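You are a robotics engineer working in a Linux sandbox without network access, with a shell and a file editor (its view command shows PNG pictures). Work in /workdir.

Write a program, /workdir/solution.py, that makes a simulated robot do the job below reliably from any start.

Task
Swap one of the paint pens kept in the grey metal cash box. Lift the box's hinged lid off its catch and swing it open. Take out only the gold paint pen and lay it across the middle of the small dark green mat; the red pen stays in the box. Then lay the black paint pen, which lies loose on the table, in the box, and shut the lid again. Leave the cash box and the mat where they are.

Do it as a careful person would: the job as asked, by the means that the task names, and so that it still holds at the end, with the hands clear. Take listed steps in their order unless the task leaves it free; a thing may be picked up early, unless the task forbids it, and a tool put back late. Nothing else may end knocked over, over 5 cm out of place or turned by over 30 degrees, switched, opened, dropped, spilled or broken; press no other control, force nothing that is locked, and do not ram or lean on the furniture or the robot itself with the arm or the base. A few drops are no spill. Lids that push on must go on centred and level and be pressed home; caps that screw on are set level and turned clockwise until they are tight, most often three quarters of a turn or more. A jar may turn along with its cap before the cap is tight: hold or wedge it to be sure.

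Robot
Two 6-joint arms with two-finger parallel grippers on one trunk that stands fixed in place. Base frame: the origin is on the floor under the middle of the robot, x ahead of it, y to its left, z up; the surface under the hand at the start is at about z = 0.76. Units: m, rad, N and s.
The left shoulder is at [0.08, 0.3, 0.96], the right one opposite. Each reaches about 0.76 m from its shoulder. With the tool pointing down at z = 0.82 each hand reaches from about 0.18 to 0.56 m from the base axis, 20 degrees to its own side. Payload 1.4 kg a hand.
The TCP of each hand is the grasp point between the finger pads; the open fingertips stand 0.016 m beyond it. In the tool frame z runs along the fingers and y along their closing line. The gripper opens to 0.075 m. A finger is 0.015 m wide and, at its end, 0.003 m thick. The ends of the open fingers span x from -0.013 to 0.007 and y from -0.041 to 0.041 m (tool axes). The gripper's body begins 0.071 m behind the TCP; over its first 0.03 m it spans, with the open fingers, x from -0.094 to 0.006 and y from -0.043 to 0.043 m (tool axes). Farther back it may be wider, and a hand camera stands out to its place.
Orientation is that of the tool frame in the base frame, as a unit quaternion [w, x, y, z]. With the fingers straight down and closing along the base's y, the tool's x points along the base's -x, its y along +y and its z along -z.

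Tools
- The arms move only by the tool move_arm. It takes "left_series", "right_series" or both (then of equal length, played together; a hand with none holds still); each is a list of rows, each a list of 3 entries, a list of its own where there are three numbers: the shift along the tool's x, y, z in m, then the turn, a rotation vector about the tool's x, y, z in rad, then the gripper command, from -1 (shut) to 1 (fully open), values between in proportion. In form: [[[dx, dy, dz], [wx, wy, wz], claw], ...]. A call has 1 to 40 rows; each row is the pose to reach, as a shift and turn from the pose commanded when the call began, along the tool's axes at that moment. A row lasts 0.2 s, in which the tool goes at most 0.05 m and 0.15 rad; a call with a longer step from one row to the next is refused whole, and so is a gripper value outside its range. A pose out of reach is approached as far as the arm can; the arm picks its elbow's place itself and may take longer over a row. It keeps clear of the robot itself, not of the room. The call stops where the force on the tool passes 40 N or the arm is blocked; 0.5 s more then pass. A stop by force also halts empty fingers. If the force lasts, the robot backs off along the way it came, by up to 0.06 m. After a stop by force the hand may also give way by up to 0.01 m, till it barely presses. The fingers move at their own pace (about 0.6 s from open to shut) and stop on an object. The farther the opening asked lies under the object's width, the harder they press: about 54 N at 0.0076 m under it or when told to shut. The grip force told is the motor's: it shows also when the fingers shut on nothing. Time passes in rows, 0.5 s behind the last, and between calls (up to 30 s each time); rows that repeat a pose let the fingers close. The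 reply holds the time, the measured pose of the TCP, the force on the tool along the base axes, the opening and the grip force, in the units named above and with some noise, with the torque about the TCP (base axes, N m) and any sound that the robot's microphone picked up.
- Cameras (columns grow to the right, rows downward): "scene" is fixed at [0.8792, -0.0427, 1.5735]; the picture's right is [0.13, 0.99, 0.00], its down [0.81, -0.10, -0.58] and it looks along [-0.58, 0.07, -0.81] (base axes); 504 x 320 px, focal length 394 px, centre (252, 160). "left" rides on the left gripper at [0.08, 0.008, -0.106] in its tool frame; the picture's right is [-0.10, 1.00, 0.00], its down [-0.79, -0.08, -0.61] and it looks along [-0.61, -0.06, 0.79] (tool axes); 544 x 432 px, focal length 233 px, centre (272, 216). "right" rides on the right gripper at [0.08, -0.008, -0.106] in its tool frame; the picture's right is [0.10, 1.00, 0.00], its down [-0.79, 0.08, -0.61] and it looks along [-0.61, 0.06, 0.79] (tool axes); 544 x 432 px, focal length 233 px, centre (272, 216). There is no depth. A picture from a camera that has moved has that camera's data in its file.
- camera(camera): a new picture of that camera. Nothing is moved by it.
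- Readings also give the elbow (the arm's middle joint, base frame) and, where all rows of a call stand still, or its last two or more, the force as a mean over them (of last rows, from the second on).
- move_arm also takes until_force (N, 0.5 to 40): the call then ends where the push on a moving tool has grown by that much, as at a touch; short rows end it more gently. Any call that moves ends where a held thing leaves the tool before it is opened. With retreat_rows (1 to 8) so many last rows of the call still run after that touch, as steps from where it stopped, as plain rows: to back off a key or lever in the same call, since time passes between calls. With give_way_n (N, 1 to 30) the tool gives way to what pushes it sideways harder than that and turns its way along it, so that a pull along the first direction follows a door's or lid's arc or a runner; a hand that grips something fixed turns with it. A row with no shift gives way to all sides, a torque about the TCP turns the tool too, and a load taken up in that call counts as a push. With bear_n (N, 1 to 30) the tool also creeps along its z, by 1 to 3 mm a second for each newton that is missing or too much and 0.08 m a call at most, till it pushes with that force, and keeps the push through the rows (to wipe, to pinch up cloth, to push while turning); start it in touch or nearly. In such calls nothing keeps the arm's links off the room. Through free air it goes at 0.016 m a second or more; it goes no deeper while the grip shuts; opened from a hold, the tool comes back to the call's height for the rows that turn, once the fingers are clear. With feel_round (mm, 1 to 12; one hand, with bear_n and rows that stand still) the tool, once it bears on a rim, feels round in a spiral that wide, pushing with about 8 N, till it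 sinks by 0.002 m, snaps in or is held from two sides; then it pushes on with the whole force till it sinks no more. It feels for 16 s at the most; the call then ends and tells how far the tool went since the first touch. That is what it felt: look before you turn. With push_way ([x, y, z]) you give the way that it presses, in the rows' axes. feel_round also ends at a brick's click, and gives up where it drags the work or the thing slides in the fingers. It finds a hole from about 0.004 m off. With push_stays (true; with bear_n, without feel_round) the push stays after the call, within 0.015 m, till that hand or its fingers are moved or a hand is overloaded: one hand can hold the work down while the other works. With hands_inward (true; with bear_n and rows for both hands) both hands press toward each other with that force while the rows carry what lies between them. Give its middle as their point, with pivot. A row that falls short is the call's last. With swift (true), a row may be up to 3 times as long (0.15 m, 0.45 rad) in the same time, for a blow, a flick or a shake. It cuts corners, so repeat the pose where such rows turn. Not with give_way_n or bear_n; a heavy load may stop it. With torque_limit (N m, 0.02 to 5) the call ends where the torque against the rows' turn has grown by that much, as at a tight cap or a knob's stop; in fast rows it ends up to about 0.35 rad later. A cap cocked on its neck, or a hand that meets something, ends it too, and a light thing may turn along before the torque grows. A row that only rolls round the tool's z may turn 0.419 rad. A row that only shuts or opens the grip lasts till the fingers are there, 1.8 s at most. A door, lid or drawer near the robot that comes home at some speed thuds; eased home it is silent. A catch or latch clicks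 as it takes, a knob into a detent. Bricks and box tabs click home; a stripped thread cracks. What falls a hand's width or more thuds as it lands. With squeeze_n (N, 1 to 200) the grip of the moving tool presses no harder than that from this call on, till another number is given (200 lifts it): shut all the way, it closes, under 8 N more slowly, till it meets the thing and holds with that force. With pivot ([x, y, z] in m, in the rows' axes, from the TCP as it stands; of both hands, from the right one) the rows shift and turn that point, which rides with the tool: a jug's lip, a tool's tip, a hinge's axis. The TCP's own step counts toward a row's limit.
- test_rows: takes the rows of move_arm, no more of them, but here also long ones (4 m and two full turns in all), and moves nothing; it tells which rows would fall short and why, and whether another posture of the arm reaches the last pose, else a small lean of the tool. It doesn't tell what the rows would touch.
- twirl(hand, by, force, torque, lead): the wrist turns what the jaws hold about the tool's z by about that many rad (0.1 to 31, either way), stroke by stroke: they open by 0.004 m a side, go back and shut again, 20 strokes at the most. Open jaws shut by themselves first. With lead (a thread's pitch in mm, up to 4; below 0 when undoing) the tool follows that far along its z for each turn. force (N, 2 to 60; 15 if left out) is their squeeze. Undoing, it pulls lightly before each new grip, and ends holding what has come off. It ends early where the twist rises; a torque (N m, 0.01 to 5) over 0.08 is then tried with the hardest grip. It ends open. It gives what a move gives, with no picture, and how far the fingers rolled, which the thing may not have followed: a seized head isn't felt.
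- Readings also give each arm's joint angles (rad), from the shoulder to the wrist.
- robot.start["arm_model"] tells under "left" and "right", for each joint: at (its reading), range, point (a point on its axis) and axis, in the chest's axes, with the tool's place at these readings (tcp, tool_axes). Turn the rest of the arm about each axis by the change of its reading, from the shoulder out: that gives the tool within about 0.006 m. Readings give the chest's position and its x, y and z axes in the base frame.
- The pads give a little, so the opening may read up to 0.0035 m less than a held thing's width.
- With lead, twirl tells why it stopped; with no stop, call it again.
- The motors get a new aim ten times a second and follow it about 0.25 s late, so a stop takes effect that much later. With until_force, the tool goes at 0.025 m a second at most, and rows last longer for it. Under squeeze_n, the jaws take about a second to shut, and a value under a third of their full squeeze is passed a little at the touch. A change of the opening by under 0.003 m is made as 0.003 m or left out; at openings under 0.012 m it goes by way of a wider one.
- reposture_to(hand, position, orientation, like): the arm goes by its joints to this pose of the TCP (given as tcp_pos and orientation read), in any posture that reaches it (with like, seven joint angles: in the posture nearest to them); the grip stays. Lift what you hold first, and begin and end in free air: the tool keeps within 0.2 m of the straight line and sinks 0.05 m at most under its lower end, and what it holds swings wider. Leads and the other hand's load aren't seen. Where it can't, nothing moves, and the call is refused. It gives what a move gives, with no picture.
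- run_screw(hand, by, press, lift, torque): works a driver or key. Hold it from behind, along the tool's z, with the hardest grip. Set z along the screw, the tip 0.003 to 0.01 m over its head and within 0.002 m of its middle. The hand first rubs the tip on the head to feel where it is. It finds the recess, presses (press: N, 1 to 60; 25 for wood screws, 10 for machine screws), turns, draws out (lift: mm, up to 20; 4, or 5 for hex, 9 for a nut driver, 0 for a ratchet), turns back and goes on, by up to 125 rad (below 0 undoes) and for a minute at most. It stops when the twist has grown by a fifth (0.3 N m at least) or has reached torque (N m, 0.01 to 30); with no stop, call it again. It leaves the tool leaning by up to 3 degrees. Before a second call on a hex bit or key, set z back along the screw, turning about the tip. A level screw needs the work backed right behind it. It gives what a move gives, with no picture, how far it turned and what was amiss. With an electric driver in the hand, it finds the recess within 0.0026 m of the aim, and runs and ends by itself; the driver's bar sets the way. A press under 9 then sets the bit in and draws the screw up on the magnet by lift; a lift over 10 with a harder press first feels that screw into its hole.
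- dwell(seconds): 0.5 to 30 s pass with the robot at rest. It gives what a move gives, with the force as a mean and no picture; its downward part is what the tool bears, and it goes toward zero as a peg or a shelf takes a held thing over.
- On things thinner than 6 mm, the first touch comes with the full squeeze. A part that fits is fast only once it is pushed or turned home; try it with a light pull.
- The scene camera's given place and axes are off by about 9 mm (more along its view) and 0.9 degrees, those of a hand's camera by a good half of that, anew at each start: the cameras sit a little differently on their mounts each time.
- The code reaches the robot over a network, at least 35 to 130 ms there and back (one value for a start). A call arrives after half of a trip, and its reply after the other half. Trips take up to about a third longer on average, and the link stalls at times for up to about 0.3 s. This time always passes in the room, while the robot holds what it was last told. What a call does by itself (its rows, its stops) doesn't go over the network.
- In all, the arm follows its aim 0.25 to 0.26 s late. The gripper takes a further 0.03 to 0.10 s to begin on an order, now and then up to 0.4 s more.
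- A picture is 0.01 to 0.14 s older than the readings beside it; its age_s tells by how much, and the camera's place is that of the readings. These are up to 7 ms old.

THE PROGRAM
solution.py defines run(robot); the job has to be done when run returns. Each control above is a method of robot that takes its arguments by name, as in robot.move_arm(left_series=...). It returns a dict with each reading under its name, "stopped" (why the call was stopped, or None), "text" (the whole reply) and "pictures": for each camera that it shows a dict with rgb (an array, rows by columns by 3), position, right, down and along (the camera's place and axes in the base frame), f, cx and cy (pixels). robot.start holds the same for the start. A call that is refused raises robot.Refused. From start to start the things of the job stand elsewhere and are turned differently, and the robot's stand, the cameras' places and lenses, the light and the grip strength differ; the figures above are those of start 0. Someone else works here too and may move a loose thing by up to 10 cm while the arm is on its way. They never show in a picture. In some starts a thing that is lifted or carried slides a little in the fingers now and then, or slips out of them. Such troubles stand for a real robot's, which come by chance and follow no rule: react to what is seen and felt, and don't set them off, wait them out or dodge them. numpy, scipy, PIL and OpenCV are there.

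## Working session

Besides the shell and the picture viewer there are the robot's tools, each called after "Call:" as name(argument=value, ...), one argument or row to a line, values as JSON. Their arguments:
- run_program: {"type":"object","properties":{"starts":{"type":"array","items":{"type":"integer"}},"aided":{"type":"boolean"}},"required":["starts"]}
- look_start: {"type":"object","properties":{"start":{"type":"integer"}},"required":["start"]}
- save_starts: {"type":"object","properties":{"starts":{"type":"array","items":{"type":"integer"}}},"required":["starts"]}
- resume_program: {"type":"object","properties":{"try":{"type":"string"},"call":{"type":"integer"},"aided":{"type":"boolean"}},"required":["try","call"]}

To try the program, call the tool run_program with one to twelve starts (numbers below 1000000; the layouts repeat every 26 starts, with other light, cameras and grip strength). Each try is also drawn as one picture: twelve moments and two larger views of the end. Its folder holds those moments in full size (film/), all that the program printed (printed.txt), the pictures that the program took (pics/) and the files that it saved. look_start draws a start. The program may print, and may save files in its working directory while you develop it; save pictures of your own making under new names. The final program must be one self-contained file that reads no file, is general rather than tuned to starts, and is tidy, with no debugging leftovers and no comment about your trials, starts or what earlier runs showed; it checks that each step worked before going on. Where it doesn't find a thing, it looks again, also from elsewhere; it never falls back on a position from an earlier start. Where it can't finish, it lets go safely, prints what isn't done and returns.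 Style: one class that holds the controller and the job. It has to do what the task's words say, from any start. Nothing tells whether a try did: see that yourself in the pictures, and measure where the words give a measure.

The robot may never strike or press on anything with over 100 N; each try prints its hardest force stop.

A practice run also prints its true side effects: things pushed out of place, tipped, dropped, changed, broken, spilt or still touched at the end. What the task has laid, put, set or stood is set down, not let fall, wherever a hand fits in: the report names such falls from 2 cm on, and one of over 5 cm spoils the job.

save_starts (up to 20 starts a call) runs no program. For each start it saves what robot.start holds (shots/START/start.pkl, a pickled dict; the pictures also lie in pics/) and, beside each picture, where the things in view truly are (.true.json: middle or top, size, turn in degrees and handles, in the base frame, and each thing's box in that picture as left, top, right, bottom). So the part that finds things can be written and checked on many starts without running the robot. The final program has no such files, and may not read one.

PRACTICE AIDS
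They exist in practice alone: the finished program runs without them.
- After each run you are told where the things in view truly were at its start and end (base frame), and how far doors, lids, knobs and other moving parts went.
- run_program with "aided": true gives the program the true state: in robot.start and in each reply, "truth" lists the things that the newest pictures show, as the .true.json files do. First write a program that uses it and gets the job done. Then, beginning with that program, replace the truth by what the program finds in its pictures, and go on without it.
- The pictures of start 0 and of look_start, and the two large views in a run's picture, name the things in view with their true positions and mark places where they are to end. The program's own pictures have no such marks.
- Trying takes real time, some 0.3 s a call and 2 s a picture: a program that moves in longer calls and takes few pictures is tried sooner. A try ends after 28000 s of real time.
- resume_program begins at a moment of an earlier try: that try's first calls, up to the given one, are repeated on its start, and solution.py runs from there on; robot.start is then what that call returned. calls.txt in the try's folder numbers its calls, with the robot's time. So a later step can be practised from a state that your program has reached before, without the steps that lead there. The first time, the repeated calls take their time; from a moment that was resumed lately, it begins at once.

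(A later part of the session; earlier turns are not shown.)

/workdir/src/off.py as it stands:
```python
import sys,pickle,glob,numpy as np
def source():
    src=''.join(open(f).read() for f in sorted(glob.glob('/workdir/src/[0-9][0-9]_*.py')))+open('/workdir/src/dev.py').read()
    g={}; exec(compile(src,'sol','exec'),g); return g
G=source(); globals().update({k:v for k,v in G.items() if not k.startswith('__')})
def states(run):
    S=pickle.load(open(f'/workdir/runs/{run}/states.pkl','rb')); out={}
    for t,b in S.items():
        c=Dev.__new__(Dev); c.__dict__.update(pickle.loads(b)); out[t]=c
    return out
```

```bash
cd /workdir/src; cat 05_class.py 10_motion.py 20_sight.py
```

```text
class PenSwap:
    def __init__(self, robot):
        self.robot = robot
        self.now = robot.start
        self.model = robot.start["arm_model"]
        self.datum = {hand: np.zeros(3) for hand in HANDS}    # how far the readings are off, as felt
        self.aim = {hand: self.pose(hand) for hand in HANDS}
        self.adrift = False                               # whether the commands in self.aim are in doubt
        self.claw = {hand: 1.0 for hand in HANDS}
        self.rest = {hand: placed([0.3, side * 0.34, TABLE + 0.16], DOWN) for hand, side in zip(HANDS, (1, -1))}
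        self.mount = np.zeros(3)                          # correction of the right camera's place
        self.wrist = np.zeros(3)                          # correction of the right wrist's angles
        self.skew = np.zeros(3)                           # correction of the scene camera's place
        self.box_centre, self.box_axes = None, None
        self.tray = None                                  # the open box as the right camera sees it
        self.front, self.rear = None, None                # where the hands clamp the box
        self.handle_shift = np.zeros(3)                   # how far off the left hand found the handle
        self.seen = {}                                    # the ends of each pen and of the mat
        self.laid = set()                                 # the pens that were set down, not dropped
        self.tilt, self.stub = 0, STUB                    # how the pen is held
        self.clicked = False

    # ------------------------------------------------------------------ kinematics

    def pose(self, hand):
        w, x, y, z = self.now[hand + "_orientation"]
        return self.now[hand + "_tcp_pos"] - self.datum[hand], Rotation.from_quat([x, y, z, w]).as_matrix()

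    def point(self, hand, offset=TIP):
        position, axes = self.pose(hand)
        return position + axes @ offset

    def angles(self, hand):
        return np.array(self.now[hand + "_joint angles"])

    def gap(self, hand):
        return self.now[hand + "_finger_gap"]

    def forward(self, hand, angles):
        """TCP position, tool axes and Jacobian at these joint angles."""
        arm = self.model[hand]
        axes, shift, lines = np.eye(3), np.zeros(3), []
        for j in JOINTS:
            axis, centre = np.array(arm["axis"][j]), np.array(arm["point"][j])
            axis /= np.linalg.norm(axis)
            lines.append((axes @ axis, axes @ centre + shift))
            step = rotmat(axis * (angles[j] - arm["at"][j]))
            shift, axes = shift + axes @ (centre - step @ centre), axes @ step
        tcp = axes @ arm["tcp"] + shift
        jacobian = np.array([np.r_[np.cross(a, tcp - c), a] for a, c in lines]).T
        return tcp + self.now["chest position"], axes @ np.transpose(arm["tool_axes"]), jacobian

    def inverse(self, hand, pose, seed=None):
        """Joint angles for a pose and their least distance from a limit (-1 if out of reach)."""
        angles = self.angles(hand) if seed is None else np.array(seed, float)
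        low, high = np.transpose(self.model[hand]["range"])
        for _ in range(40):
            position, axes, jacobian = self.forward(hand, angles)
            error = np.r_[pose[0] - position, rotvec(pose[1] @ axes.T)]
            if np.abs(error).max() < 2e-4:
                return angles, np.minimum(angles - low, high - angles)[JOINTS].min()
            step = np.linalg.solve(jacobian.T @ jacobian + 1e-4 * np.eye(6), jacobian.T @ error)
            angles[JOINTS] += step * min(1.0, 0.4 / np.abs(step).max())
            angles = np.clip(angles, low, high)
        return angles, -1.0

    def reaches(self, hand, pose, seed):
        angles, margin = self.inverse(hand, pose, seed)
        return margin > 0.15 and angles[ELBOW] > 0.6

    def reachable(self, hand, poses, seed):
        """The first of these poses that the arm reaches with room to spare."""
        for pose in poses:
            if self.reaches(hand, pose, seed):
                return pose
        raise RuntimeError(f"a place is out of the {hand} arm's reach")

    def straining(self, hand, pose, wrench=np.zeros(6), torques=0.0):
        """The command under which the soft arm, at a pose, exerts a wrench and further joint torques."""
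        angles = self.inverse(hand, pose)[0]
        before, before_axes, jacobian = self.forward(hand, angles)
        angles[JOINTS] += (jacobian.T @ wrench + torques) / STIFFNESS
        after, after_axes, _ = self.forward(hand, angles)
        return pose[0] + after - before, after_axes @ before_axes.T @ pose[1]

    def pushing(self, hand, point, axes, force, offset=TIP):
        """The command under which a point of the tool pushes with this force at this point."""
        return self.straining(hand, placed(point, axes, offset), np.r_[force, np.cross(axes @ offset, force)])

    # ------------------------------------------------------------------ motion

    def rows(self, hand, path):
        origin, axes = self.aim[hand]
        return [[(axes.T @ (p - origin)).tolist(), rotvec(axes.T @ r).tolist(), self.claw[hand]] for p, r in path]

    def play(self, paths, **options):
        """Run lists of poses; false if the robot stopped or cut the call short."""
        for first in range(0, max(map(len, paths.values())), 40):
            series = {hand + "_series": self.rows(hand, path[first:first + 40]) for hand, path in paths.items()}
            self.now = self.robot.move_arm(**series, **options)
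            self.clicked |= "click" in self.now["text"]
            short = "out of reach" in self.now["text"]
            self.adrift |= short
            cut = short or self.now["stopped"]
            for hand, path in paths.items():
                self.aim[hand] = self.pose(hand) if cut else path[first:first + 40][-1]
            if cut:
                return False
        return True

    def glide(self, *stations, step=0.04, swing=0.13, hold=0, **options):
        """Move the commands of one hand or both along straight lines from station to station."""
        paths = {hand: [self.aim[hand]] for hand in stations[0]}
        for goals in stations:
            starts = {hand: paths[hand][-1] for hand in goals}
            moves = {hand: (p - starts[hand][0], rotvec(starts[hand][1].T @ r))
                     for hand, (p, r) in goals.items()}
            rows = max(int(max(np.linalg.norm(d) / step, np.linalg.norm(w) / swing)) + 1
                       for d, w in moves.values())
            for hand, (d, w) in moves.items():
                paths[hand] += [(starts[hand][0] + s * d, starts[hand][1] @ rotmat(s * w))
                                for s in np.arange(1, rows + 1) / rows]
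        return self.play({hand: path[1:] + path[-1:] * hold for hand, path in paths.items()}, **options)

    def travel(self, goals, seeds=None):
        """Move through free air with all joints turning evenly, which keeps them in range."""
        ends = {}
        for hand, goal in goals.items():
            start = self.inverse(hand, self.aim[hand])[0]
            end, margin = self.inverse(hand, goal, (seeds or {}).get(hand, start))
            if margin < 0:
                raise RuntimeError(f"a pose is out of the {hand} arm's reach")
            ends[hand] = start, end
        rows = 1
        while True:
            paths = {hand: [self.forward(hand, a + (b - a) * i / rows)[:2] for i in range(rows + 1)]
                     for hand, (a, b) in ends.items()}
            worst = max(max(np.linalg.norm(q - p) / 0.045, np.linalg.norm(rotvec(r.T @ s)) / 0.14)
                        for path in paths.values() for (p, r), (q, s) in zip(path, path[1:]))
            if worst <= 1:
                return self.play({hand: path[1:] for hand, path in paths.items()})
            rows = max(rows + 1, int(rows * worst))

    def settle(self, goals):
        """Glide to poses and work the joints free of their friction with a dying wobble."""
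        return self.glide(goals, *[{hand: self.straining(hand, goal, torques=share * FRICTION)
                                    for hand, goal in goals.items()} for share in WOBBLE])

    def realign(self):
        """After a row that fell short, learn in free air where the right hand is commanded to."""
        if self.adrift:
            self.adrift = False
            self.settle({"right": self.aim["right"]})
            self.aim["right"] = self.pose("right")

    def set_gap(self, hand, gap, **options):
        self.claw[hand] = claw_for(gap)
        self.play({hand: [self.aim[hand]] * 3}, **options)

    # ------------------------------------------------------------------ sight

    def picture(self, camera):
        return dict(self.robot.camera(camera=camera)["pictures"][camera])

    def scene_view(self):
        view = self.picture("scene")
        view["position"] = view["position"] + self.skew
        return view

    def hand_view(self):
        """A picture from the right hand, its camera's place corrected and the gripper masked."""
        view = self.picture("right")
        position, axes = self.pose("right")
        view["position"] = view["position"] + axes @ self.mount - self.datum["right"]
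        hidden = np.zeros(view["rgb"].shape[:2], np.uint8)
        fingers = [finger(self.gap("right"), side) for side in (-1, 1)]
        for part in [points[:18] for points in fingers] + [points[15:] for points in fingers] + [PLATE]:
            cv2.fillConvexPoly(hidden, cv2.convexHull(np.int32(project(view, position + part @ axes.T))), 1)
        view["hidden"] = cv2.dilate(hidden, np.ones((5, 5))) > 0
        tips, lean = self.point("right"), rotmat(self.wrist_axes() @ self.wrist)
        view["position"] = tips + lean @ (view["position"] - tips)
        return {**view, **{axis: lean @ view[axis] for axis in ("right", "down", "along")}}

    def wrist_axes(self):
        return self.forward("right", self.angles("right"))[2][3:, 3:]

    def level_by(self, view, solid, centre, yaw):
        """Learn how the right hand truly leans from the box, which stands level; gives its centre and yaw."""
        _, centre, axes = fit_outline(view, solid, centre, yaw, [0.012, 0.012, 0.012, 0.05, 0.05, 0.04])
        tips, lean = self.point("right"), np.cross(axes[:, 2], UP)
        centre = tips + rotmat(lean) @ (centre - tips)
        wrist = self.wrist + np.linalg.solve(self.wrist_axes(), lean)
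        self.note(f"level {np.degrees(lean).round(1)} {np.degrees(wrist).round(1)} {centre.round(3)} {azimuth_of(axes[:, 0]):.1f}")
        if np.linalg.norm(wrist) > 0.2 or abs(centre[2] - TABLE) > 0.035:
            return None
        self.wrist = wrist
        return centre, azimuth_of(axes[:, 0])

    def fit_mount(self, view, dark):
        """Correct the right camera's place by where the open fingertips show; true if they fit."""
        position, axes = self.pose("right")
        tips = position + np.array([[0.007, -0.039, 0.013], [0.007, 0.039, 0.013]]) @ axes.T
        labels = cv2.connectedComponents(np.uint8(dark))[1]
        shown = []
        for u, v in np.int32(project(view, tips)):
            window = labels[v - 30:v + 45, u - 30:u + 30]
            if not window[-5:].any():
                return False
            rows, columns = np.nonzero(window == 1 + np.bincount(window[-5:].ravel())[1:].argmax())
            shown.append([u - 30 + columns[rows < rows.min() + 3].mean(), v - 30.5 + rows.min()])
        fit = least_squares(lambda shift: (project(view, tips - axes @ shift) - shown).ravel(), np.zeros(3))
        if np.abs(fit.fun).max() > 2 or np.linalg.norm(fit.x) > 0.035:
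            return False
        self.mount = fit.x
        return True

    def sight_fingers(self):
        """Draw the hands back, and tell the right fingers from the changing ground behind them."""
        dark = tints(self.robot.start["pictures"]["right"])[1] < -1.1
        for shift in ([0, 0, 0], [0.05, 0.08, 0], [0.1, -0.04, 0]):
            self.glide({**self.rest, "right": (self.rest["right"][0] + shift, DOWN)})
            view = self.picture("right")
            dark &= tints(view)[1] < -1.1
            if self.fit_mount(view, dark):
                return

    def rise(self, height=CARRY):
        """Draw the right fingertips straight up to a height."""
        self.glide({"right": placed([*self.point("right")[:2], height], self.pose("right")[1])}, step=0.02)
        self.realign()

    def hover(self, point, axes):
        """Bring the right fingertips to a point, passing over the box's walls on the way."""
        stations = [placed(point, axes)]
        here = self.point("right")
        if not alike(([*here[:2], point[2]], self.aim["right"][1]), (point, axes), 0.035):
            if here[2] < CARRY - 0.02:
                self.rise()
            if point[2] < CARRY:
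                stations.insert(0, placed([*point[:2], CARRY], axes))
        self.glide(*[{"right": station} for station in stations])
        self.realign()

    def vantage(self, point, height):
        """The most upright pose of the right hand in which its camera sees round a point."""
        return self.reachable("right", [
            placed([point[0] - 0.003 * (tilt - 5), point[1], TABLE + height], pointing(0, tilt, tilt / 3))
            for tilt in range(0, 50, 5)], OVER_TABLE)

    def look_at(self, point, height=0.12):
        self.claw["right"] = 1.0 if not self.holding() else self.claw["right"]
        position, axes = self.vantage(point, height)
        self.hover(position + axes @ TIP, axes)
        return self.hand_view()

    def clear_view(self):
        """A picture of the scene with the right hand out of the way."""
        self.hover(self.rest["right"][0] + DOWN @ TIP, DOWN)
        return self.scene_view()

    def locate_box(self):
        """Find the shut box from afar, then place it from close above."""
        afar = find_box(self.picture("scene"), BENCH + [0, 0.15, 0], 0.3)
        guesses = [] if afar is None else [afar[0]]
        guesses += [np.array([0.48, y, TABLE]) for y in (0.0, 0.12)]
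        for guess in guesses:
            for _ in range(3):
                view = self.look_at(guess + [-0.05, -0.02, 0], 0.145)
                near = find_box(view, guess, 0.13)
                near = near and self.level_by(view, SHUT_BOX, *near)
                if near is None:
                    break
                moved, guess, yaw = np.linalg.norm(near[0] - guess), np.r_[near[0][:2], TABLE], near[1]
                if moved < 0.04:
                    if afar is not None and np.linalg.norm(guess - afar[0]) < 0.07:
                        self.skew, yaw = guess - afar[0], np.clip(afar[1], yaw - 4, yaw + 4)
                    self.box_centre, self.box_axes = guess, turn("z", yaw)
                    return
        raise RuntimeError("the cash box is not to be seen")

    def spot(self, thing, view, centre, reach):
        """Look for a pen or the mat in one picture, and note where it is."""
        centre = np.r_[centre[:2], self.ground(centre) + PEN_RADIUS]
        if thing == "mat":
            ends = find_mat(view, centre, reach, self.seen.get(thing))
        else:
            ends = find_pen(view, thing, centre, reach)
        if ends is not None:
            self.seen[thing] = ends
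        return ends is not None

    def middle(self, thing):
        return self.seen[thing].mean(0)

    def look_into_box(self):
        """Place the open box and the red pen as the right camera sees them; gives the picture."""
        view = self.look_at(self.on_box(-0.04, -0.02, 0))
        if self.spot("red", view, self.box_centre, 0.1):
            centre, axes = self.tray = self.tray or (self.box_centre, self.box_axes)
            fit = self.level_by(view, OPEN_BOX, centre, azimuth_of(axes[:, 0]))
            if fit:
                self.shift_datum(fit[0][2] - TABLE)
                self.tray = np.r_[fit[0][:2], TABLE], turn("z", fit[1])
                view = self.hand_view()
                self.spot("red", view, self.box_centre, 0.1)
        return view

    def in_tray(self, points, margin=0.0):
        x, y, _ = np.abs((points - self.tray[0]) @ self.tray[1]).T
        return np.all((x < 0.121 + margin) & (y < 0.081 + margin))

    def ground(self, point):
        """The height of the table, or of the box's floor, under a point."""
        return TABLE + 0.004 * (self.tray is None or self.in_tray(point))

    def confirm(self, thing):
        """Look from above at where a thing was seen last; gives the picture if it shows there."""
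        for _ in range(3):
            guess = self.middle(thing)
            view = self.look_into_box() if self.in_tray(guess) else self.look_at(guess)
            if not self.spot(thing, view, guess, 0.14):
                return None
            if np.linalg.norm(self.middle(thing) - guess) < 0.04:
                break
        return view

    def survey(self, thing):
        """Find a thing where it was, else anywhere; gives a picture of it from above."""
        looks = [self.scene_view, self.look_into_box]
        looks += [lambda place=place: self.look_at(place, 0.18) for place in VANTAGES]
        looks += [self.clear_view]
        view = self.confirm(thing) if thing in self.seen else None
        for look in looks:
            if view is not None:
                break
            if self.spot(thing, look(), BENCH, 0.33):
                view = self.confirm(thing)
        if view is None:
            raise RuntimeError(f"the {thing}{' pen' * (thing != 'mat')} is not to be seen")
        return view
```

```bash
cd /workdir/src; cat 30_catch.py 40_lid.py
```

```text
    # ------------------------------------------------------------------ the catch

    def on_box(self, x, y, z):
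        """A point given in the box's frame: x along it, y from the lock to the hinge, z up."""
        return self.box_centre + self.box_axes @ [x, y, z]

    def in_box(self, point):
        return self.box_axes.T @ (point - self.box_centre)

    def blade(self, roll):
        """Right hand facing the lock, one edge of its lower finger raised by roll degrees."""
        roll, pitch, skew = np.radians([roll, 15 + 0.45 * roll, 11])
        edge = np.array([np.sqrt(np.cos(roll) ** 2 - np.sin(skew) ** 2), -np.sin(skew), np.sin(roll)])
        azimuth = np.arctan2(edge[1], edge[0]) + np.arccos(np.tan(pitch) * edge[2] / np.hypot(*edge[:2]))
        along = np.cos(pitch) * np.array([np.cos(azimuth), np.sin(azimuth), -np.tan(pitch)])
        return self.box_axes @ np.array([-edge, np.cross(along, -edge), along]).T

    def backing(self, point):
        """Left hand behind the box, its open fingers as square to the rear wall as reach allows."""
        poses = [placed(self.on_box(*point), self.box_axes @ pointing(90 + yaw, -54))
                 for yaw in range(0, 25, 4)]
        return self.reachable("left", poses, BEHIND_BOX)

    def clamp(self, *stages):
        """Squeeze the box between the hands, by stages of (squeeze, lift, roll); gives the contacts."""
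        backing = self.backing(self.rear)[1]
        self.glide(*[{"right": self.pushing("right", self.on_box(*self.front), self.blade(roll),
                                            self.box_axes @ [0, squeeze, lift], HEEL),
                      "left": self.pushing("left", self.on_box(*self.rear), backing,
                                           self.box_axes @ [0, -squeeze, -0.14 * squeeze])}
                     for squeeze, lift, roll in stages], step=0.012, swing=0.07)
        self.note(f"clamp {stages[-1]}")
        return self.in_box(self.point("right", HEEL)), self.in_box(self.point("left"))

    def beside_box(self, clearance, height):
        return {"right": placed(self.on_box(LEVER_X, -WALL - clearance, height), self.blade(0), HEEL),
                "left": self.backing([LEVER_X, WALL + clearance, height + 0.004])}

    def close_in(self):
        """Bring the hands to either side of the box, the right finger below the lid's lip."""
        self.claw = {hand: 1.0 for hand in HANDS}
        self.travel(self.beside_box(0.06, 0.11), {"right": BEFORE_BOX, "left": BEHIND_BOX})
        self.glide(self.beside_box(0.05, 0.04))
        self.settle(self.beside_box(0.035, 0.04))
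        self.front = np.array([LEVER_X, -WALL - 0.035, 0.04])
        self.rear = np.array([LEVER_X, WALL + 0.035, 0.044])

    def touch_walls(self):
        """Creep in from both sides, too lightly to slide the box; true if both hands come to touch it."""
        for squeeze in (2.8, 5.0):
            for _ in range(16):
                front, rear = self.clamp((squeeze, 0, 0))
                moved = max(front[1] - self.front[1], self.rear[1] - rear[1])
                self.front[1], self.rear[1] = front[1], rear[1]
                if moved < 0.001:
                    break
        if abs(self.rear[1] - self.front[1] - 2 * WALL) > 0.025:
            return False
        shift = np.array([0, (self.front[1] + self.rear[1]) / 2, 0])
        self.box_centre = self.on_box(*shift)
        self.front, self.rear = self.front - shift, self.rear - shift
        return True

    def seat_finger(self):
        """Raise the right finger, just off the wall, until the lip stops it."""
        wall = self.front[1]
        self.front[1] = wall - 0.004
        self.clamp((0, 0, 0))
        for _ in range(8):
            front, _ = self.clamp((0, 4.5, 0))
            risen, self.front[2] = front[2] - self.front[2], front[2]
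            if risen < 0.001:
                break
        self.front[1] = wall

    def lever_catch(self, squeeze):
        """Roll the finger between the wall's top edge and the lip; true if the lid then lifts."""
        wall, back, seat = self.front[1], self.rear[1], self.front[2]
        for share in (0.5, 1.0):
            front, rear = self.clamp((share * squeeze, 3.5, 0))
            flex = (front[1] - self.front[1] + self.rear[1] - rear[1]) / 2
            self.front[1] += flex
            self.rear[1] -= flex
        pressed = front[1]
        front, _ = self.clamp((squeeze, 3, 10), (squeeze, 3, 20))
        if abs(front[2] - seat - 0.002) < 0.009 and front[1] < pressed + 0.008:
            stages, roll = [(0.9 * squeeze, 3, 28), (0.75 * squeeze, 3, 35), (0.6 * squeeze, 3.5, 41)], 41
        else:
            stages, roll = [], 20
            self.front[2] = max(front[2], seat)
        front, _ = self.clamp(*stages, (0.3 * squeeze, 4.5, roll), (1.0, 4.5, roll))
        self.front[1], self.rear[1] = wall, back
        for _ in range(6):
            if front[2] > seat + 0.02:
                return True
            self.front[2] = front[2]
            front, _ = self.clamp((2.0, 4.5, roll))
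        self.front[2] = 0.04
        self.clamp((0, 0, roll))
        self.clamp((0, 0, 0))
        return False

    def release_catch(self):
        """Lift the lid off its catch and prop it on the right finger; true if it has lifted."""
        self.close_in()
        for squeeze in (15, 20, 25, 25):
            if not self.touch_walls():
                break
            self.seat_finger()
            wall, seat = self.front[1:]
            if self.lever_catch(squeeze):
                self.front[1:] = wall + 0.012, seat + 0.018
                self.clamp((2.0, 2.5, 25))
                self.front[1:] = wall + 0.018, seat + 0.022
                self.clamp((1.5, 2.5, 5))
                return True
        return False

    # ------------------------------------------------------------------ the lid

    def on_lid(self, angle, x, radius, height):
        """A point of the lid, by its distance from the hinge and its height over the rim."""
        return self.on_box(*(HINGE + turn("x", -angle) @ [x, -radius, height]))

    def under_lid(self, angle):
        """The right hand's pose with its lower finger bearing the lid from inside."""
        share = np.clip((angle - PROPPED) / 30, 0, 1)
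        axes = rotmat(self.box_axes @ np.radians([19 * share, 0, 0])) @ self.blade(5)
        return placed(self.on_lid(angle, LEVER_X, 0.152 - 0.006 * share, LID_DEPTH * share ** 2),
                      axes, HEEL)

    def behind_lid(self, angle, away=0.0):
        """The left hand's pose with its shut fingers on the outside of the raised lid."""
        return placed(self.on_lid(angle, -0.02, 0.14, LID_DEPTH + 0.004 + away),
                      self.box_axes @ pointing(-45, 60))

    def sweep(self, hand, pose_at, start, end, pace=3.0):
        angles = np.linspace(start, end, int(abs(end - start) / pace) + 2)[1:]
        self.glide(*[{hand: pose_at(angle)} for angle in angles])
        self.note(f"sweep {hand} {end}")

    def open_lid(self):
        """Push the propped lid over its balance point and ease it onto its stop."""
        self.glide({"left": self.backing([LEVER_X, WALL + 0.03, 0.06])},
                   {"left": self.backing([LEVER_X, WALL + 0.05, 0.12])})
        self.claw["left"] = -0.9
        self.travel({"left": self.behind_lid(97)}, {"left": BEHIND_LID})
        self.sweep("right", self.under_lid, PROPPED, 89)
        self.sweep("left", self.behind_lid, 97, 116, 2.0)

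    def handle(self, angle, away=0.0):
        return self.on_lid(angle, 0, HINGE[1], 0.031 + away) + self.handle_shift

    def at_handle(self, angle, away=0.0, lift=0.0):
        """The left hand's command at the lid's handle, pulling it up with lift newtons."""
        axes = self.box_axes @ turn("x", -angle) @ pointing(0, 35)
        return self.pushing("left", self.handle(angle, away), axes, lift * UP)

    def lower_lid(self):
        """Tip the lid over onto the right finger and let it down on that; gives its angle."""
        self.sweep("left", self.behind_lid, 116, 68, 2.0)
        self.sweep("right", self.under_lid, 64, 22)
        if self.spot("red", self.scene_view(), self.box_centre, 0.08):
            raise RuntimeError("the lid has not come down")
        tip, axes = self.in_box(self.point("right", HEEL)), self.box_axes.T @ self.pose("right")[1]
        rim = tip - axes[:, 2] * (tip[1] + 0.077) / axes[1, 2]
        return np.degrees(np.arcsin((rim[2] - HINGE[2]) / 0.17))

    def take_handle(self, angle):
        """Grip the handle of the lowered lid with the left hand; true if it is between the fingers."""
        self.claw["left"], self.handle_shift = 0.2, np.zeros(3)
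        self.travel({"left": self.at_handle(angle, 0.06)})
        for push in (2.0, 4.0):
            self.settle({"left": self.at_handle(angle, 0.025)})
            self.glide({"left": self.at_handle(angle, -0.003, -push)}, step=0.01, hold=1)
            self.set_gap("left", 0.005)
            self.note(f"handle {self.gap('left')} {self.now['left_grasp_force']}")
            if 0.006 < self.gap("left") < 0.012:
                self.handle_shift = self.point("left") - self.handle(angle)
                return True
            self.set_gap("left", 0.06)
        return False

    def rest_lid(self, angle):
        """Take the lowered lid off the right finger and set it on its catch."""
        if self.take_handle(angle):
            self.glide({"left": self.at_handle(angle + 2, lift=5.0)}, step=0.008)
        position, axes = self.pose("right")
        self.glide({"right": (position + self.box_axes @ [0, -0.085, 0.004], axes)}, step=0.02)
        self.sweep("left", lambda a: self.at_handle(a, lift=2.0), angle, 0, 2.0)

    def press_lid(self):
        """Press ever harder at the handle until the catch clicks, and take the hands clear."""
        for push in (10.0, 20.0, 32.0):
            pressing = {"left": self.at_handle(0, lift=-push)}
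            self.glide(pressing, pressing, pressing, {"left": self.at_handle(0)}, step=0.012)
            if self.clicked:
                break
        self.set_gap("left", 0.04)
        self.glide({"left": self.at_handle(0, 0.05)})
        self.note("shut")
        self.withdraw()
```

```bash
cd /workdir/src; cat 50_pens.py 60_job.py dev.py t11.py
```

```text
    # ------------------------------------------------------------------ planning for the pens

    def room(self, points):
        """How far points stay from the box's walls and its open lid, the least along the last axis."""
        local = (points - self.tray[0]) @ self.tray[1]
        x, y, z = np.moveaxis(local, -1, 0)
        walls = np.hypot(np.maximum(abs(x) - 0.121, abs(y) - 0.081), np.maximum(z - 0.053, 0))
        on_lid = (local - HINGE) @ turn("x", -105) - [0, -0.086, 0.013]
        lid = np.linalg.norm(np.maximum(abs(on_lid) - [0.121, 0.083, 0.01], 0), axis=-1)
        return np.minimum(walls, lid).min(-1) - 0.003

    def other_pens(self, colour):
        """The axis of each other pen, without its rounded ends."""
        return [ends + (ends[::-1] - ends) * PEN_RADIUS / PEN
                for thing, ends in self.seen.items() if thing not in (colour, "mat")]

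    def clearance(self, colour, tips, axes, gap, pen=np.zeros((0, 3))):
        """The room round the hand, and the pen in it, with the fingertips at each of these points."""
        hand = (np.r_[finger(gap, -1), finger(gap, 1), PLATE] - TIP) @ axes.T
        jaws = (np.array([[x, y, TIP[2]] for x in (-0.013, -0.003, 0.007)
                          for y in np.linspace(-1, 1, 7) * (gap / 2 + 0.003)]) - TIP) @ axes.T
        rooms = [distance_to(ends, tips[:, None] + np.r_[jaws, pen]).min(1) - PEN_RADIUS
                 for ends in self.other_pens(colour)]
        return np.min([self.room(tips[:, None] + np.r_[hand, pen])] + rooms, axis=0)

    def tilts(self):
        """Tilts and their costs: a held pen stays nearly level, another is taken as it will be laid."""
        if self.holding():
            return [(0.8 * abs(change), self.tilt + change) for change in (0, -5, 5, -10, 10)]
        return [(0.6 * max(self.tilt - tilt, 0), tilt) for tilt in TILTS]

    def cheapest(self, choices):
        """Of choices (cost, fingertips, angles), the easiest in reach: fingertips, axes, angles."""
        def effort(choice):
            cost, point, (azimuth, tilt, roll) = choice
            change = np.linalg.norm(rotvec(pointing(azimuth, tilt, roll) @ self.aim["right"][1].T))
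            return (cost + 0.1 * tilt + 0.15 * abs(roll) + change + 15 * min(change, 0.1)
                    + 0.015 * angle_between(azimuth, azimuth_of(point - SHOULDER)))

        for _, point, angles in sorted(choices, key=effort):
            axes = pointing(*angles)
            high, low = (placed([*point[:2], height], axes) for height in (CARRY, TABLE - 0.01))
            if all(self.reaches("right", pose, OVER_TABLE) for pose in (high, low)) and self.permits(
                    [high] + [self.straining("right", low, torques=share * FRICTION) for share in WOBBLE[:2]]):
                return point, axes, angles
        raise RuntimeError("a pen's place is out of the right arm's reach")

    def permits(self, path):
        """Whether the right arm follows these poses without meeting the robot itself."""
        text = self.robot.test_rows(right_series=self.rows("right", path))["text"]
        self.note("test " + text)
        return "short" not in text

    def plan_grip(self, colour):
        """Where to take a pen: near one end, and so that the closing jaws draw it off a neighbour."""
        choices = []
        for sense in (1, -1):
            first, last = self.seen[colour][::sense]
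            length = np.linalg.norm(last - first)
            along = (last - first) / length
            across = np.cross(UP, along)
            line = np.linspace(first, last, 12)
            shy = -sum(np.sign((ends.mean(0) - first) @ across) for ends in self.other_pens(colour)
                       if distance_to(ends, line).min() < 0.025)
            unseen = max(0.93 * PEN - length, 0) if sense == 1 else 0
            for stubs in (np.arange(0.012 - unseen, 0.05, 0.002), np.arange(0.055, 0.085, 0.005) - unseen):
                tips = np.r_[first[:2], self.ground(first)] + 0.003 * shy * across + np.outer(stubs, along)
                for (cost, tilt), roll in product(self.tilts(), (0, -8, 8, -16, 16)):
                    angles = azimuth_of(along) + 3 * shy, tilt, roll
                    rooms = self.clearance(colour, tips + 0.004 * UP, pointing(*angles), PEN_GAP)
                    costs = cost + 60 * abs(stubs + unseen - STUB) - 1000 * np.minimum(rooms, 0.01)
                    choices.append((costs.min(), tips[np.argmin(costs)], angles))
        return self.cheapest(choices)

    def plan_probe(self, point, angles):
        """A free spot near a planned grip, for the shut fingers to feel the ground on."""
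        shifts = np.array(list(product((0, 0.02), (-0.04, -0.032, -0.024, 0.024, 0.032, 0.04), [0])))
        tips = point + shifts @ turn("z", angles[0]).T
        rooms = self.clearance(None, tips + 0.004 * UP, pointing(*angles), 0)
        costs = 30 * np.linalg.norm(shifts, axis=1) - 1000 * np.minimum(rooms, 0.018)
        return self.cheapest([(cost, tip, angles) for cost, tip in zip(costs, tips)])

    def pen_points(self, azimuth):
        """Points along the held pen, from the fingertips."""
        return np.outer(np.linspace(0, PEN, 15) - self.stub, turn("z", azimuth)[:, 0])

    def plan_on_mat(self):
        """Where to hold the pen for it to lie over the mat's middle, as squarely as there is room."""
        choices = []
        for aside in range(-180, 180, 10):
            azimuth = azimuth_of(self.seen["mat"][1] - self.seen["mat"][0]) + aside
            pen = self.pen_points(azimuth)
            point = self.middle("mat") - pen.mean(0) + 0.004 * UP
            for (cost, tilt), roll in product(self.tilts(), (0, -8, 8)):
                room = self.clearance("gold", point[None], pointing(azimuth, tilt, roll), LOOSE_GAP, pen)[0]
                choices.append((cost + 0.3 * abs((aside + 90) % 180 - 90) - 1000 * min(room, 0.012),
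                                point, (azimuth, tilt, roll)))
        return self.cheapest(choices)

    def plan_in_box(self):
        """Where to hold the pen for it to lie along the box's floor, beside the red one."""
        centre, axes = self.tray
        azimuth = azimuth_of(axes[:, 0])
        sideways = np.arange(-0.06, 0.06, 0.002)
        choices = []
        for x, (cost, tilt), roll in product((-0.025, -0.015, 0.0), self.tilts(), (0, -6, 6, 12)):
            tips = centre + [[x - PEN / 2 + self.stub, y, 0.008] for y in sideways] @ axes.T
            rooms = self.clearance("black", tips, pointing(azimuth, tilt, roll), LOOSE_GAP, self.pen_points(azimuth))
            costs = cost + 30 * sideways - 500 * np.minimum(rooms, 0.02)
            choices.append((costs.min(), tips[np.argmin(costs)], (azimuth, tilt, roll)))
        return self.cheapest(choices)

    # ------------------------------------------------------------------ handling the pens

    def holding(self):
        return self.claw["right"] == -1.0 and 0.006 < self.gap("right") < 0.02

    def carrying(self, colour):
        """Note that the pen is at the hand, or under it if lost; true if it is still held."""
        self.seen[colour] = self.point("right") + self.pen_points(heading(self.pose("right")[1]))[[0, -1]]
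        return self.holding()

    def over(self, point, axes, height):
        """The right hand's pose with its fingers' lowest corner at a height over the ground at a point."""
        corners = np.r_[finger(self.gap("right"), -1), finger(self.gap("right"), 1)] @ axes.T
        return np.r_[(point - axes @ TIP)[:2], self.ground(point) + height - corners[:, 2].min()], axes

    def sink(self, point, axes, height):
        """Settle at a height over a point; gives the height reached."""
        goal = self.over(point, axes, height)
        self.settle({"right": goal})
        self.note(f"sink {height:.4f} {(self.pose('right')[0] - goal[0]).round(4)}")
        return height + self.pose("right")[0][2] - goal[0][2]

    def touch_down(self, point, axes, height):
        """Sink by short steps from a height until the hand bears; gives the height at which it does."""
        for wanted in np.arange(height, -0.03, -0.004):
            reached = self.sink(point, axes, wanted)
            if reached > wanted + 0.004:
                return reached
        raise RuntimeError("the right hand does not find the table")

    def shift_datum(self, error):
        """Take account of the right hand's height reading too high by this much."""
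        self.datum["right"] = self.datum["right"] + error * UP
        self.aim["right"] = self.aim["right"][0] - error * UP, self.aim["right"][1]

    def line_up(self, colour, low):
        """Hover over a pen until its picture and the plan agree; gives the plan."""
        plan = self.plan_grip(colour)
        for _ in range(4):
            point, axes, _ = plan
            self.claw["right"] = claw_for(PEN_GAP)
            self.hover(point + 0.06 * UP, axes)
            if low:
                self.sink(point, axes, 0.024)
            view = self.hand_view()
            if not self.spot(colour, view, self.middle(colour), 0.1):
                break
            if self.in_tray(point):
                self.spot("red", view, self.middle("red"), 0.03)
            plan = self.plan_grip(colour)
            if alike(plan, (point, axes), 0.015 if low else 0.025):
                return plan
        return None

    def feel_ground(self, point, angles):
        """Touch the ground beside a grip, since the camera places things by their height."""
        spot, axes, _ = self.plan_probe(point, angles)
        self.claw["right"] = -0.9
        self.hover(spot + 0.05 * UP, axes)
        self.shift_datum(self.touch_down(spot, axes, 0.016))
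        self.note(f"datum {self.datum['right'][2]:.4f}")
        self.rise(TABLE + 0.05)

    def pick_up(self, colour, plan_place):
        """Take a pen that has just been seen from above; true if it is then held clear."""
        self.tilt, self.stub = 0, STUB
        self.tilt = plan_place()[2][1]
        plan = self.line_up(colour, low=False)
        if plan:
            self.feel_ground(plan[0], plan[2])
            plan = self.line_up(colour, low=True)
        if not plan:
            return False
        point, axes, (azimuth, self.tilt, _) = plan
        self.sink(point, axes, 0.018)
        if self.sink(point, axes, 0.004) > 0.0085:
            return False
        self.set_gap("right", LOOSE_GAP, squeeze_n=20)
        self.sink(point, axes, self.touch_down(point, axes, -0.004) + 0.0005)
        self.set_gap("right", 0.0)
        self.set_gap("right", 0.0, squeeze_n=48)
        self.note(f"grip {self.gap('right')} {self.now['right_grasp_force']} {(self.point('right') - point).round(4)}")
        if not self.holding():
            self.set_gap("right", PEN_GAP)
            return False
        self.laid.discard(colour)
        self.stub = max((point - self.seen[colour]) @ turn("z", azimuth)[:, 0])
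        self.rise()
        return self.carrying(colour)

    def release(self, colour):
        """Draw the loosened fingers up off a pen that lies on the ground."""
        if self.holding():
            self.laid.add(colour)
        self.set_gap("right", LOOSE_GAP)
        self.note("pen laid")
        self.rise()

    def measure_stub(self, view):
        """See how far the gold pen sticks out behind the fingers."""
        lengths = np.arange(0, PEN, 0.001)
        back = -turn("z", heading(self.pose("right")[1]))[:, 0]
        line = self.point("right") - 0.002 * UP + np.outer(lengths, back)
        shows = sample(evidence(view, "gold"), project(view, line)[None])[0] > 0
        if shows.sum() > 3:
            self.stub = lengths[shows].max()
            self.note(f"stub {self.stub}")

    def lay_on_mat(self):
        """Carry the gold pen over the mat, feel the mat's height, look again and lay the pen down."""
        plan, felt = self.plan_on_mat(), False
        for _ in range(8):
            point, axes, _ = plan
            self.hover(np.r_[point[:2], TABLE + 0.075], axes)
            if not self.carrying("gold"):
                return
            view = self.hand_view()
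            self.measure_stub(view)
            if not self.spot("mat", view, self.middle("mat"), 0.13):
                self.survey("mat")
            plan = self.plan_on_mat()
            if alike(plan, (point, axes), 0.02):
                point, axes, _ = plan
                if felt:
                    self.sink(point, axes, 0.009)
                    self.glide({"right": self.over(point, axes, -0.001)}, step=0.005)
                    return self.release("gold")
                height, felt = self.touch_down(point, axes, 0.018), True
                self.shift_datum(height - 0.003 if self.holding() else 0)
        raise RuntimeError("the gold pen cannot be set down on the mat")

    def lay_in_box(self):
        """Carry the black pen over the box and lay it down beside the red one."""
        for _ in range(3):
            point, axes, _ = self.plan_in_box()
            self.hover(np.r_[point[:2], TABLE + 0.05], axes)
            height = self.holding() and self.touch_down(point, axes, 0.018)
            if not self.carrying("black"):
                return
            if height < 0.02:
                self.sink(point, axes, height)
                return self.release("black")
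            self.rise()
            self.look_into_box()
        raise RuntimeError("the black pen cannot be set down in the box")

    # ------------------------------------------------------------------ the job

    def open_box(self):
        """Open the lid; the red pen in plain view shows that it stands open."""
        for _ in range(3):
            self.locate_box()
            if self.release_catch():
                self.open_lid()
                self.glide({"right": self.under_lid(55)})
                self.travel({"right": self.vantage(self.on_box(-0.04, -0.02, 0), 0.12)}, {"right": OVER_TABLE})
                view = self.look_into_box()
                if self.tray is not None:
                    self.spot("gold", view, self.box_centre, 0.1)
                    return
            self.withdraw()
        raise RuntimeError("the lid does not come open")

    def gold_offset(self):
        """Look how far the gold pen's middle lies from the mat's."""
        view = self.survey("gold")
        if self.in_tray(self.middle("gold")) or not self.spot("mat", view, self.middle("gold"), 0.05):
            return np.inf
        self.note(f"off {np.linalg.norm((self.middle('gold') - self.middle('mat'))[:2]):.4f}")
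        return np.linalg.norm((self.middle("gold") - self.middle("mat"))[:2])

    def centre_gold(self, tolerance):
        """Move the gold pen until it has been laid over the middle of the mat."""
        for attempt in range(8):
            if self.gold_offset() < tolerance + 0.0015 * attempt and ("gold" in self.laid or attempt > 4):
                return
            if self.pick_up("gold", self.plan_on_mat):
                self.lay_on_mat()
        raise RuntimeError("the gold pen does not get onto the middle of the mat")

    def take_out_gold(self):
        self.survey("black")
        self.survey("mat")
        self.centre_gold(0.008)

    def put_in_black(self):
        """Move the black pen until it has been laid in the box, with the red one."""
        self.look_into_box()
        for attempt in range(8):
            self.survey("black")
            if self.in_tray(self.seen["black"], 0.006) and ("black" in self.laid or attempt > 4):
                return
            if self.pick_up("black", self.plan_in_box):
                self.lay_in_box()
        raise RuntimeError("the black pen does not get into the box")

    def shut_box(self):
        """Lower the lid and press it home; its catch is heard to take."""
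        self.look_into_box()
        self.shift_datum(-self.datum["right"][2])
        self.travel({"right": self.under_lid(55)}, {"right": BEFORE_BOX})
        self.glide({"right": self.under_lid(64)})
        self.clicked = False
        self.rest_lid(self.lower_lid())
        self.press_lid()
        if not self.clicked:
            self.locate_box()
            self.clear_view()
            self.take_handle(0)
            self.press_lid()
        if not self.clicked:
            raise RuntimeError("the lid's catch has not clicked")

    def withdraw(self):
        """Draw both hands back along their fingers and take them to rest."""
        self.glide({hand: (position - 0.04 * axes[:, 2] + 0.03 * UP, axes)
                    for hand, (position, axes) in self.aim.items()})
        self.claw = {hand: 1.0 for hand in HANDS}
        self.travel(self.rest, {hand: OVER_TABLE for hand in HANDS})

    def let_go(self):
        """Set a held pen down where it is and take the hands clear."""
        self.set_gap("left", 0.04)
        if self.holding():
            self.touch_down(self.point("right"), self.pose("right")[1], self.point("right")[2] - TABLE)
            self.set_gap("right", LOOSE_GAP)
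        if self.pose("right")[1][2, 2] < -0.8:
            self.rise()
        self.withdraw()

    def swap(self):
        steps = [("find the fingers in the hand's camera", self.sight_fingers),
                 ("open the cash box", self.open_box),
                 ("lay the gold pen across the mat", self.take_out_gold),
                 ("lay the black pen in the box", self.put_in_black),
                 ("see that the gold pen still lies there", lambda: self.centre_gold(0.014)),
                 ("shut the lid", self.shut_box)]
        for index, (_, step) in enumerate(steps):
            try:
                step()
            except (RuntimeError, self.robot.Refused) as trouble:
                print(f"Stopped: {trouble}. Not done:", "; ".join(name for name, _ in steps[index:]))
                with suppress(RuntimeError, self.robot.Refused):
                    self.let_go()
                return
        print("The gold pen lies across the mat, the black pen is in the box and the lid is shut.")


import pickle, base64
np.set_printoptions(precision=4, suppress=True, linewidth=170)
class Dev(PenSwap):
    def __init__(self, robot, state=None):
        if state:
            self.__dict__.update(pickle.loads(base64.b64decode(state))); self.robot=robot; self.now={**self.now,**robot.start}
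        else:
            super().__init__(robot); self.calls=0; self.seen={}
        self.states={}; self.remember(robot.start)
    def remember(self,r):
        t=r.get('truth') or []
        if isinstance(t,dict): t=t['things']
        self.last=[x for x in t if 'centre' in x]
    def truth(self,name): return [x for x in self.last if x['name']==name]
    def save(self):
        d={k:v for k,v in self.__dict__.items() if k not in('robot','states','out','buf')}; d['now']={k:v for k,v in self.now.items() if k not in('pictures',)}
        self.states[self.now['clock']]=pickle.dumps(d); pickle.dump(self.states,open('states.pkl','wb'))
    def play(self,paths,**o):
        ok=super().play(paths,**o); self.remember(self.now); self.save()
        extra=[l for l in self.now['text'].split('\n') if not l.startswith(('stops so far','clock','left_','right_','chest','left joints','right joints'))]
        if extra: print('   ',self.now['clock'],[e[:150] for e in extra])
        return ok
    def picture(self,cam):
        r=self.robot.camera(camera=cam); self.remember(r); pic=r['pictures'][cam]; self.calls+=1
        d={k:v for k,v in {**self.now,**r}.items() if k!='pictures'}; d['pic']=dict(pic); d['box']=(getattr(self,'box_centre',None),getattr(self,'box_axes',None))
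        d['mount']=self.mount; d['extra']=dict(wrist=self.wrist,datum=dict(self.datum),tray=self.tray,seen=dict(self.seen)); pickle.dump(d,open(f'{self.calls:02d}_{cam}.pkl','wb')); self.save(); return dict(pic)
    def state(self):
        l=self.truth('cash box lid'); b=self.truth('cash box')
        if not(l and b): return ''
        self.first=getattr(self,'first',np.array(b[0]['centre'][:2]))
        return f"lid {l[0]['now']} box {((np.array(b[0]['centre'][:2])-self.box_centre[:2])*1000).round(0)} moved {((b[0]['centre'][:2]-self.first)*1000).round()} {b[0]['yaw']} {b[0]['tilt']}"
    def push_of(self, hand, offset=TIP):
        """The force that the tool exerts, from how far the joints trail their command."""
        (position, axes), (aim, aim_axes) = self.pose(hand), self.aim[hand]
        angles = self.angles(hand)
        here, here_axes, jacobian = self.forward(hand, angles)
        aimed = self.inverse(hand, (here + aim - position, aim_axes @ axes.T @ here_axes))[0]
        levers = jacobian[:3].T + np.cross(jacobian[3:].T, axes @ offset)
        torques = STIFFNESS * (aimed - angles)[JOINTS]
        return np.linalg.lstsq(levers / FRICTION[:, None], torques / FRICTION, rcond=None)[0]

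    quiet=False
    def pens(self):
        return ' '.join(f"{t['name'][-3:]}{(np.array(t['centre'])*1000-[0,0,760]).round().astype(int).tolist()}/{t.get('yaw')}/{t.get('tilt')}" for t in self.last if t['name'] in('paint pen','small craft mat'))
    def note(self,tag):
        if self.quiet: return
        if tag[:5]=='level': print(f"{self.now['clock']:.1f}",tag,self.truth('cash box')[0]['centre'] if self.truth('cash box') else ''); return
        if self.tray is not None and tag.split()[0] in('sink','grip','off','pen','test','stub','datum','level'):
            if tag[:4]!='test' or 'short' in tag: print(f"{self.now['clock']:.1f}",tag[:30] if tag[0]=='t' else tag,self.pens() if tag[0] not in 'st' else '')
            return
        print(f"{self.now['clock']:.1f}",tag,'R',(self.in_box(self.point('right',HEEL))*1000).round(1),self.push_of('right',HEEL).round(1),'L',(self.in_box(self.point('left'))*1000).round(0),self.push_of('left').round(0),self.state())
    def spot(self,thing,view,centre,reach):
        ok=super().spot(thing,view,centre,reach)
        if not self.quiet: print(f"{self.now['clock']:.1f} pic {self.calls} spot",thing,(self.seen[thing][:,:2]*1000).round().ravel() if ok else None)
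        return ok
    def cheapest(self,ch):
        r=super().cheapest(ch)
        if not self.quiet: print('    plan',(r[0]*1000).round(),[(round(float(c[0]),1),np.round(c[2]).tolist()) for c in ch if c[1] is r[0] and c[2] is r[2]])
        return r
    def true_box(self):
        b=self.truth('cash box')[0]; self.box_centre=np.r_[b['centre'][:2],TABLE]; self.box_axes=turn('z',b['yaw'])
    def report(self):
        sys.stdout=self.out; open('log.txt','w').write(self.buf.getvalue())
        print('\n'.join(l[:170] for l in self.buf.getvalue().split('\n') if any(k in l for k in('off ','Stopped','The gold','None','grip',"['",'handle','Error','shut R'))))
import sys,io,traceback
def logged(c,f):
    c.out=sys.stdout; c.buf=sys.stdout=io.StringIO()
    try: f()
    except Exception: print(traceback.format_exc()); print(traceback.format_exc(),file=c.out)
    c.report()
def run(robot):
    c=Dev(robot); logged(c,c.swap)
```

```bash
cd /workdir/dev; cat m1.py m5.py m6.py ed.py; ls /workdir/runs | tail -5; ls /workdir/runs/$(ls /workdir/runs | tail -1)
```

```text
import sys; sys.path[:0]=['/workdir/dev','/workdir/src']
from sheet import *
from off import *
MODEL=pickle.load(open('/workdir/shots/0/start.pkl','rb'))['arm_model']
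def load(run,n):
    d=pickle.load(open(glob.glob(f'/workdir/runs/{run}/{n:02d}_*.pkl')[0],'rb'))
    c=Dev.__new__(Dev); c.wrist=np.zeros(3); c.model=MODEL; c.now=d; c.mount=d['mount']; c.datum={h:np.zeros(3) for h in HANDS}; c.__dict__.update(d.get('extra',{})); c.picture=lambda cam: dict(d['pic']); c.remember(d)
    return c,c.hand_view()
if __name__=='__main__':
    ims=[]
    for a in sys.argv[1:]:
        run,n=a.split(':'); c,v=load(run,int(n))
        m=c.truth('small craft mat')[0]['centre']
        pen = cv2.dilate(np.uint8(evidence(v, "gold") > 0), np.ones((7, 7))) > 0
        w={**v,'hidden':pen|v['hidden']}
        s=evidence(w,'green'); print(a,best_patch(w,s,np.r_[m[:2],TABLE],0.13,.08,.05),m,find_mat(v,np.array(m),.13))
        ims+=[np.uint8(255*(v['rgb']/255.)**.7)[100:340,130:420],np.uint8(np.nan_to_num(s)*127+128)[100:340,130:420]]
    sheet(ims,4,scale=1.3)
from m1 import *
ims=[];sc=[];sh=[]
for a in sys.argv[1:]:
    run,n=a.split(':'); c,v=load(run,int(n))
    m=c.truth('small craft mat')[0]['centre']
    pen = cv2.dilate(np.uint8(evidence(v, "gold") > 0), np.ones((7, 7))) > 0
    w={**v,'hidden':pen|v['hidden']}
    s=evidence(w,'green'); r=find_mat(v,np.array(m),.13)
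    im=np.uint8(255*(v['rgb']/255.)**.6).copy()
    if r is not None:
        cv2.polylines(im,[cv2.convexHull(np.int32(project(v,r.mean(0)+MAT@turn('z',azimuth_of(r[1]-r[0])-90).T)))],True,(255,0,0),1)
    red,green,blue=tints(v)
    k=np.s_[100:320,130:410]
    ims+=[im[k]]; sc+=[np.uint8(np.nan_to_num(s)*127+128)[k]]; sh+=[np.uint8(np.clip(np.nan_to_num(unhidden(w,3*(blue-red)-green))*80,0,255))[k]]
sheet(ims+sc+sh,len(ims))
from m1 import *
import json,os,re
from multiprocessing import Pool
G['LOG']=[]
def job(a):
    run,n=a
    if 'scene' in glob.glob(f'/workdir/runs/{run}/{n:02d}_*')[0]: return
    c,v=load(run,n); m=c.truth('small craft mat')
    if not m or c.point('right')[2]<TABLE+0.03: return
    m=m[0]; S=[]; f0=G['fit_outline']
    def f(*a): r=f0(*a); S.append(round(float(r[0]),2)); return r
    G['fit_outline']=f
    known=np.array(m['centre'])+[0.008,0.012,0]+np.outer([-0.025,0.025],turn('z',m['yaw']+4)[:,1])
    r=find_mat(v,np.array(m['centre']),.13,known)
    far=known+[0.06,0.07,0]; G['fit_outline']=f0
    s=max(f0(v,MAT,np.array(m['centre'])+d,m['yaw'],[0.007,0.007,0,0,0,0.1])[0] for d in([0.07,0.07,0],[-0.05,-0.07,0],[0.0,0.09,0]))
    return run[4:],n,round(c.point('right')[2]-TABLE,2),S,round(float(s),2),None if r is None else np.r_[(r.mean(0)-m['centre'])[:2]*1000,(azimuth_of(r[1]-r[0])-m['yaw'])%180-90].round().tolist()
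A=[(run.split('/')[3],int(n)) for run in sorted(glob.glob('/workdir/runs/05[47]*/log.txt')) for n in re.findall(r'pic (\d+) spot mat',open(run).read())]
with Pool(2) as p: R=[r for r in p.map(job,A) if r]
print(len(R),'best score pct',np.percentile([max(r[3]) for r in R],[0,5,25,50,100]),'false',np.percentile([r[4] for r in R],[50,90,100]))
for r in R:
    if r[5] is None or abs(r[5][2])>6 or max(r[3])<0.5 or r[4]>0.35: print(r)
E=[]
for n in range(40):
    d=pickle.load(open(f'/workdir/shots/{n}/start.pkl','rb')); T=json.load(open(glob.glob(f'/workdir/shots/{n}/pics/*scene.true.json')[0]))
    T=T['things'] if isinstance(T,dict) else T; v=d['pictures']['scene']; m=[t for t in T if t['name']=='small craft mat']
    r=find_mat(v,BENCH,0.33)
    if r is None: print('scene none',n)
    else: E.append(np.r_[(r.mean(0)-m[0]['centre'])[:2]*1000,(azimuth_of(r[1]-r[0])-m[0]['yaw'])%180-90])
print(np.std(E,0),np.abs(E).max(0))
def sub(f,a,b,n=1):
    s=open('/workdir/src/'+f).read(); assert s.count(a)>=1,(f,a); open('/workdir/src/'+f,'w').write(s.replace(a,b) if n==0 else s.replace(a,b,n))
def between(f,a,b,new):
    s=open('/workdir/src/'+f).read(); i=s.index(a); j=s.index(b,i) if b else len(s); open('/workdir/src/'+f,'w').write(s[:i]+new+s[j:])
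057_start57
057_start58
057_start59
057_start61
057_start64
01_right.pkl
02_scene.pkl
03_right.pkl
04_right.pkl
05_right.pkl
06_scene.pkl
07_right.pkl
08_scene.pkl
09_right.pkl
10_right.pkl
11_right.pkl
12_right.pkl
13_right.pkl
14_right.pkl
15_right.pkl
16_right.pkl
17_right.pkl
18_right.pkl
19_right.pkl
20_right.pkl
21_right.pkl
22_right.pkl
23_right.pkl
24_right.pkl
25_right.pkl
26_right.pkl
27_right.pkl
28_right.pkl
29_right.pkl
30_right.pkl
31_right.pkl
32_right.pkl
33_right.pkl
34_scene.pkl
calls.txt
film
film.png
log.txt
pics
printed.txt
solution.py
states.pkl
```

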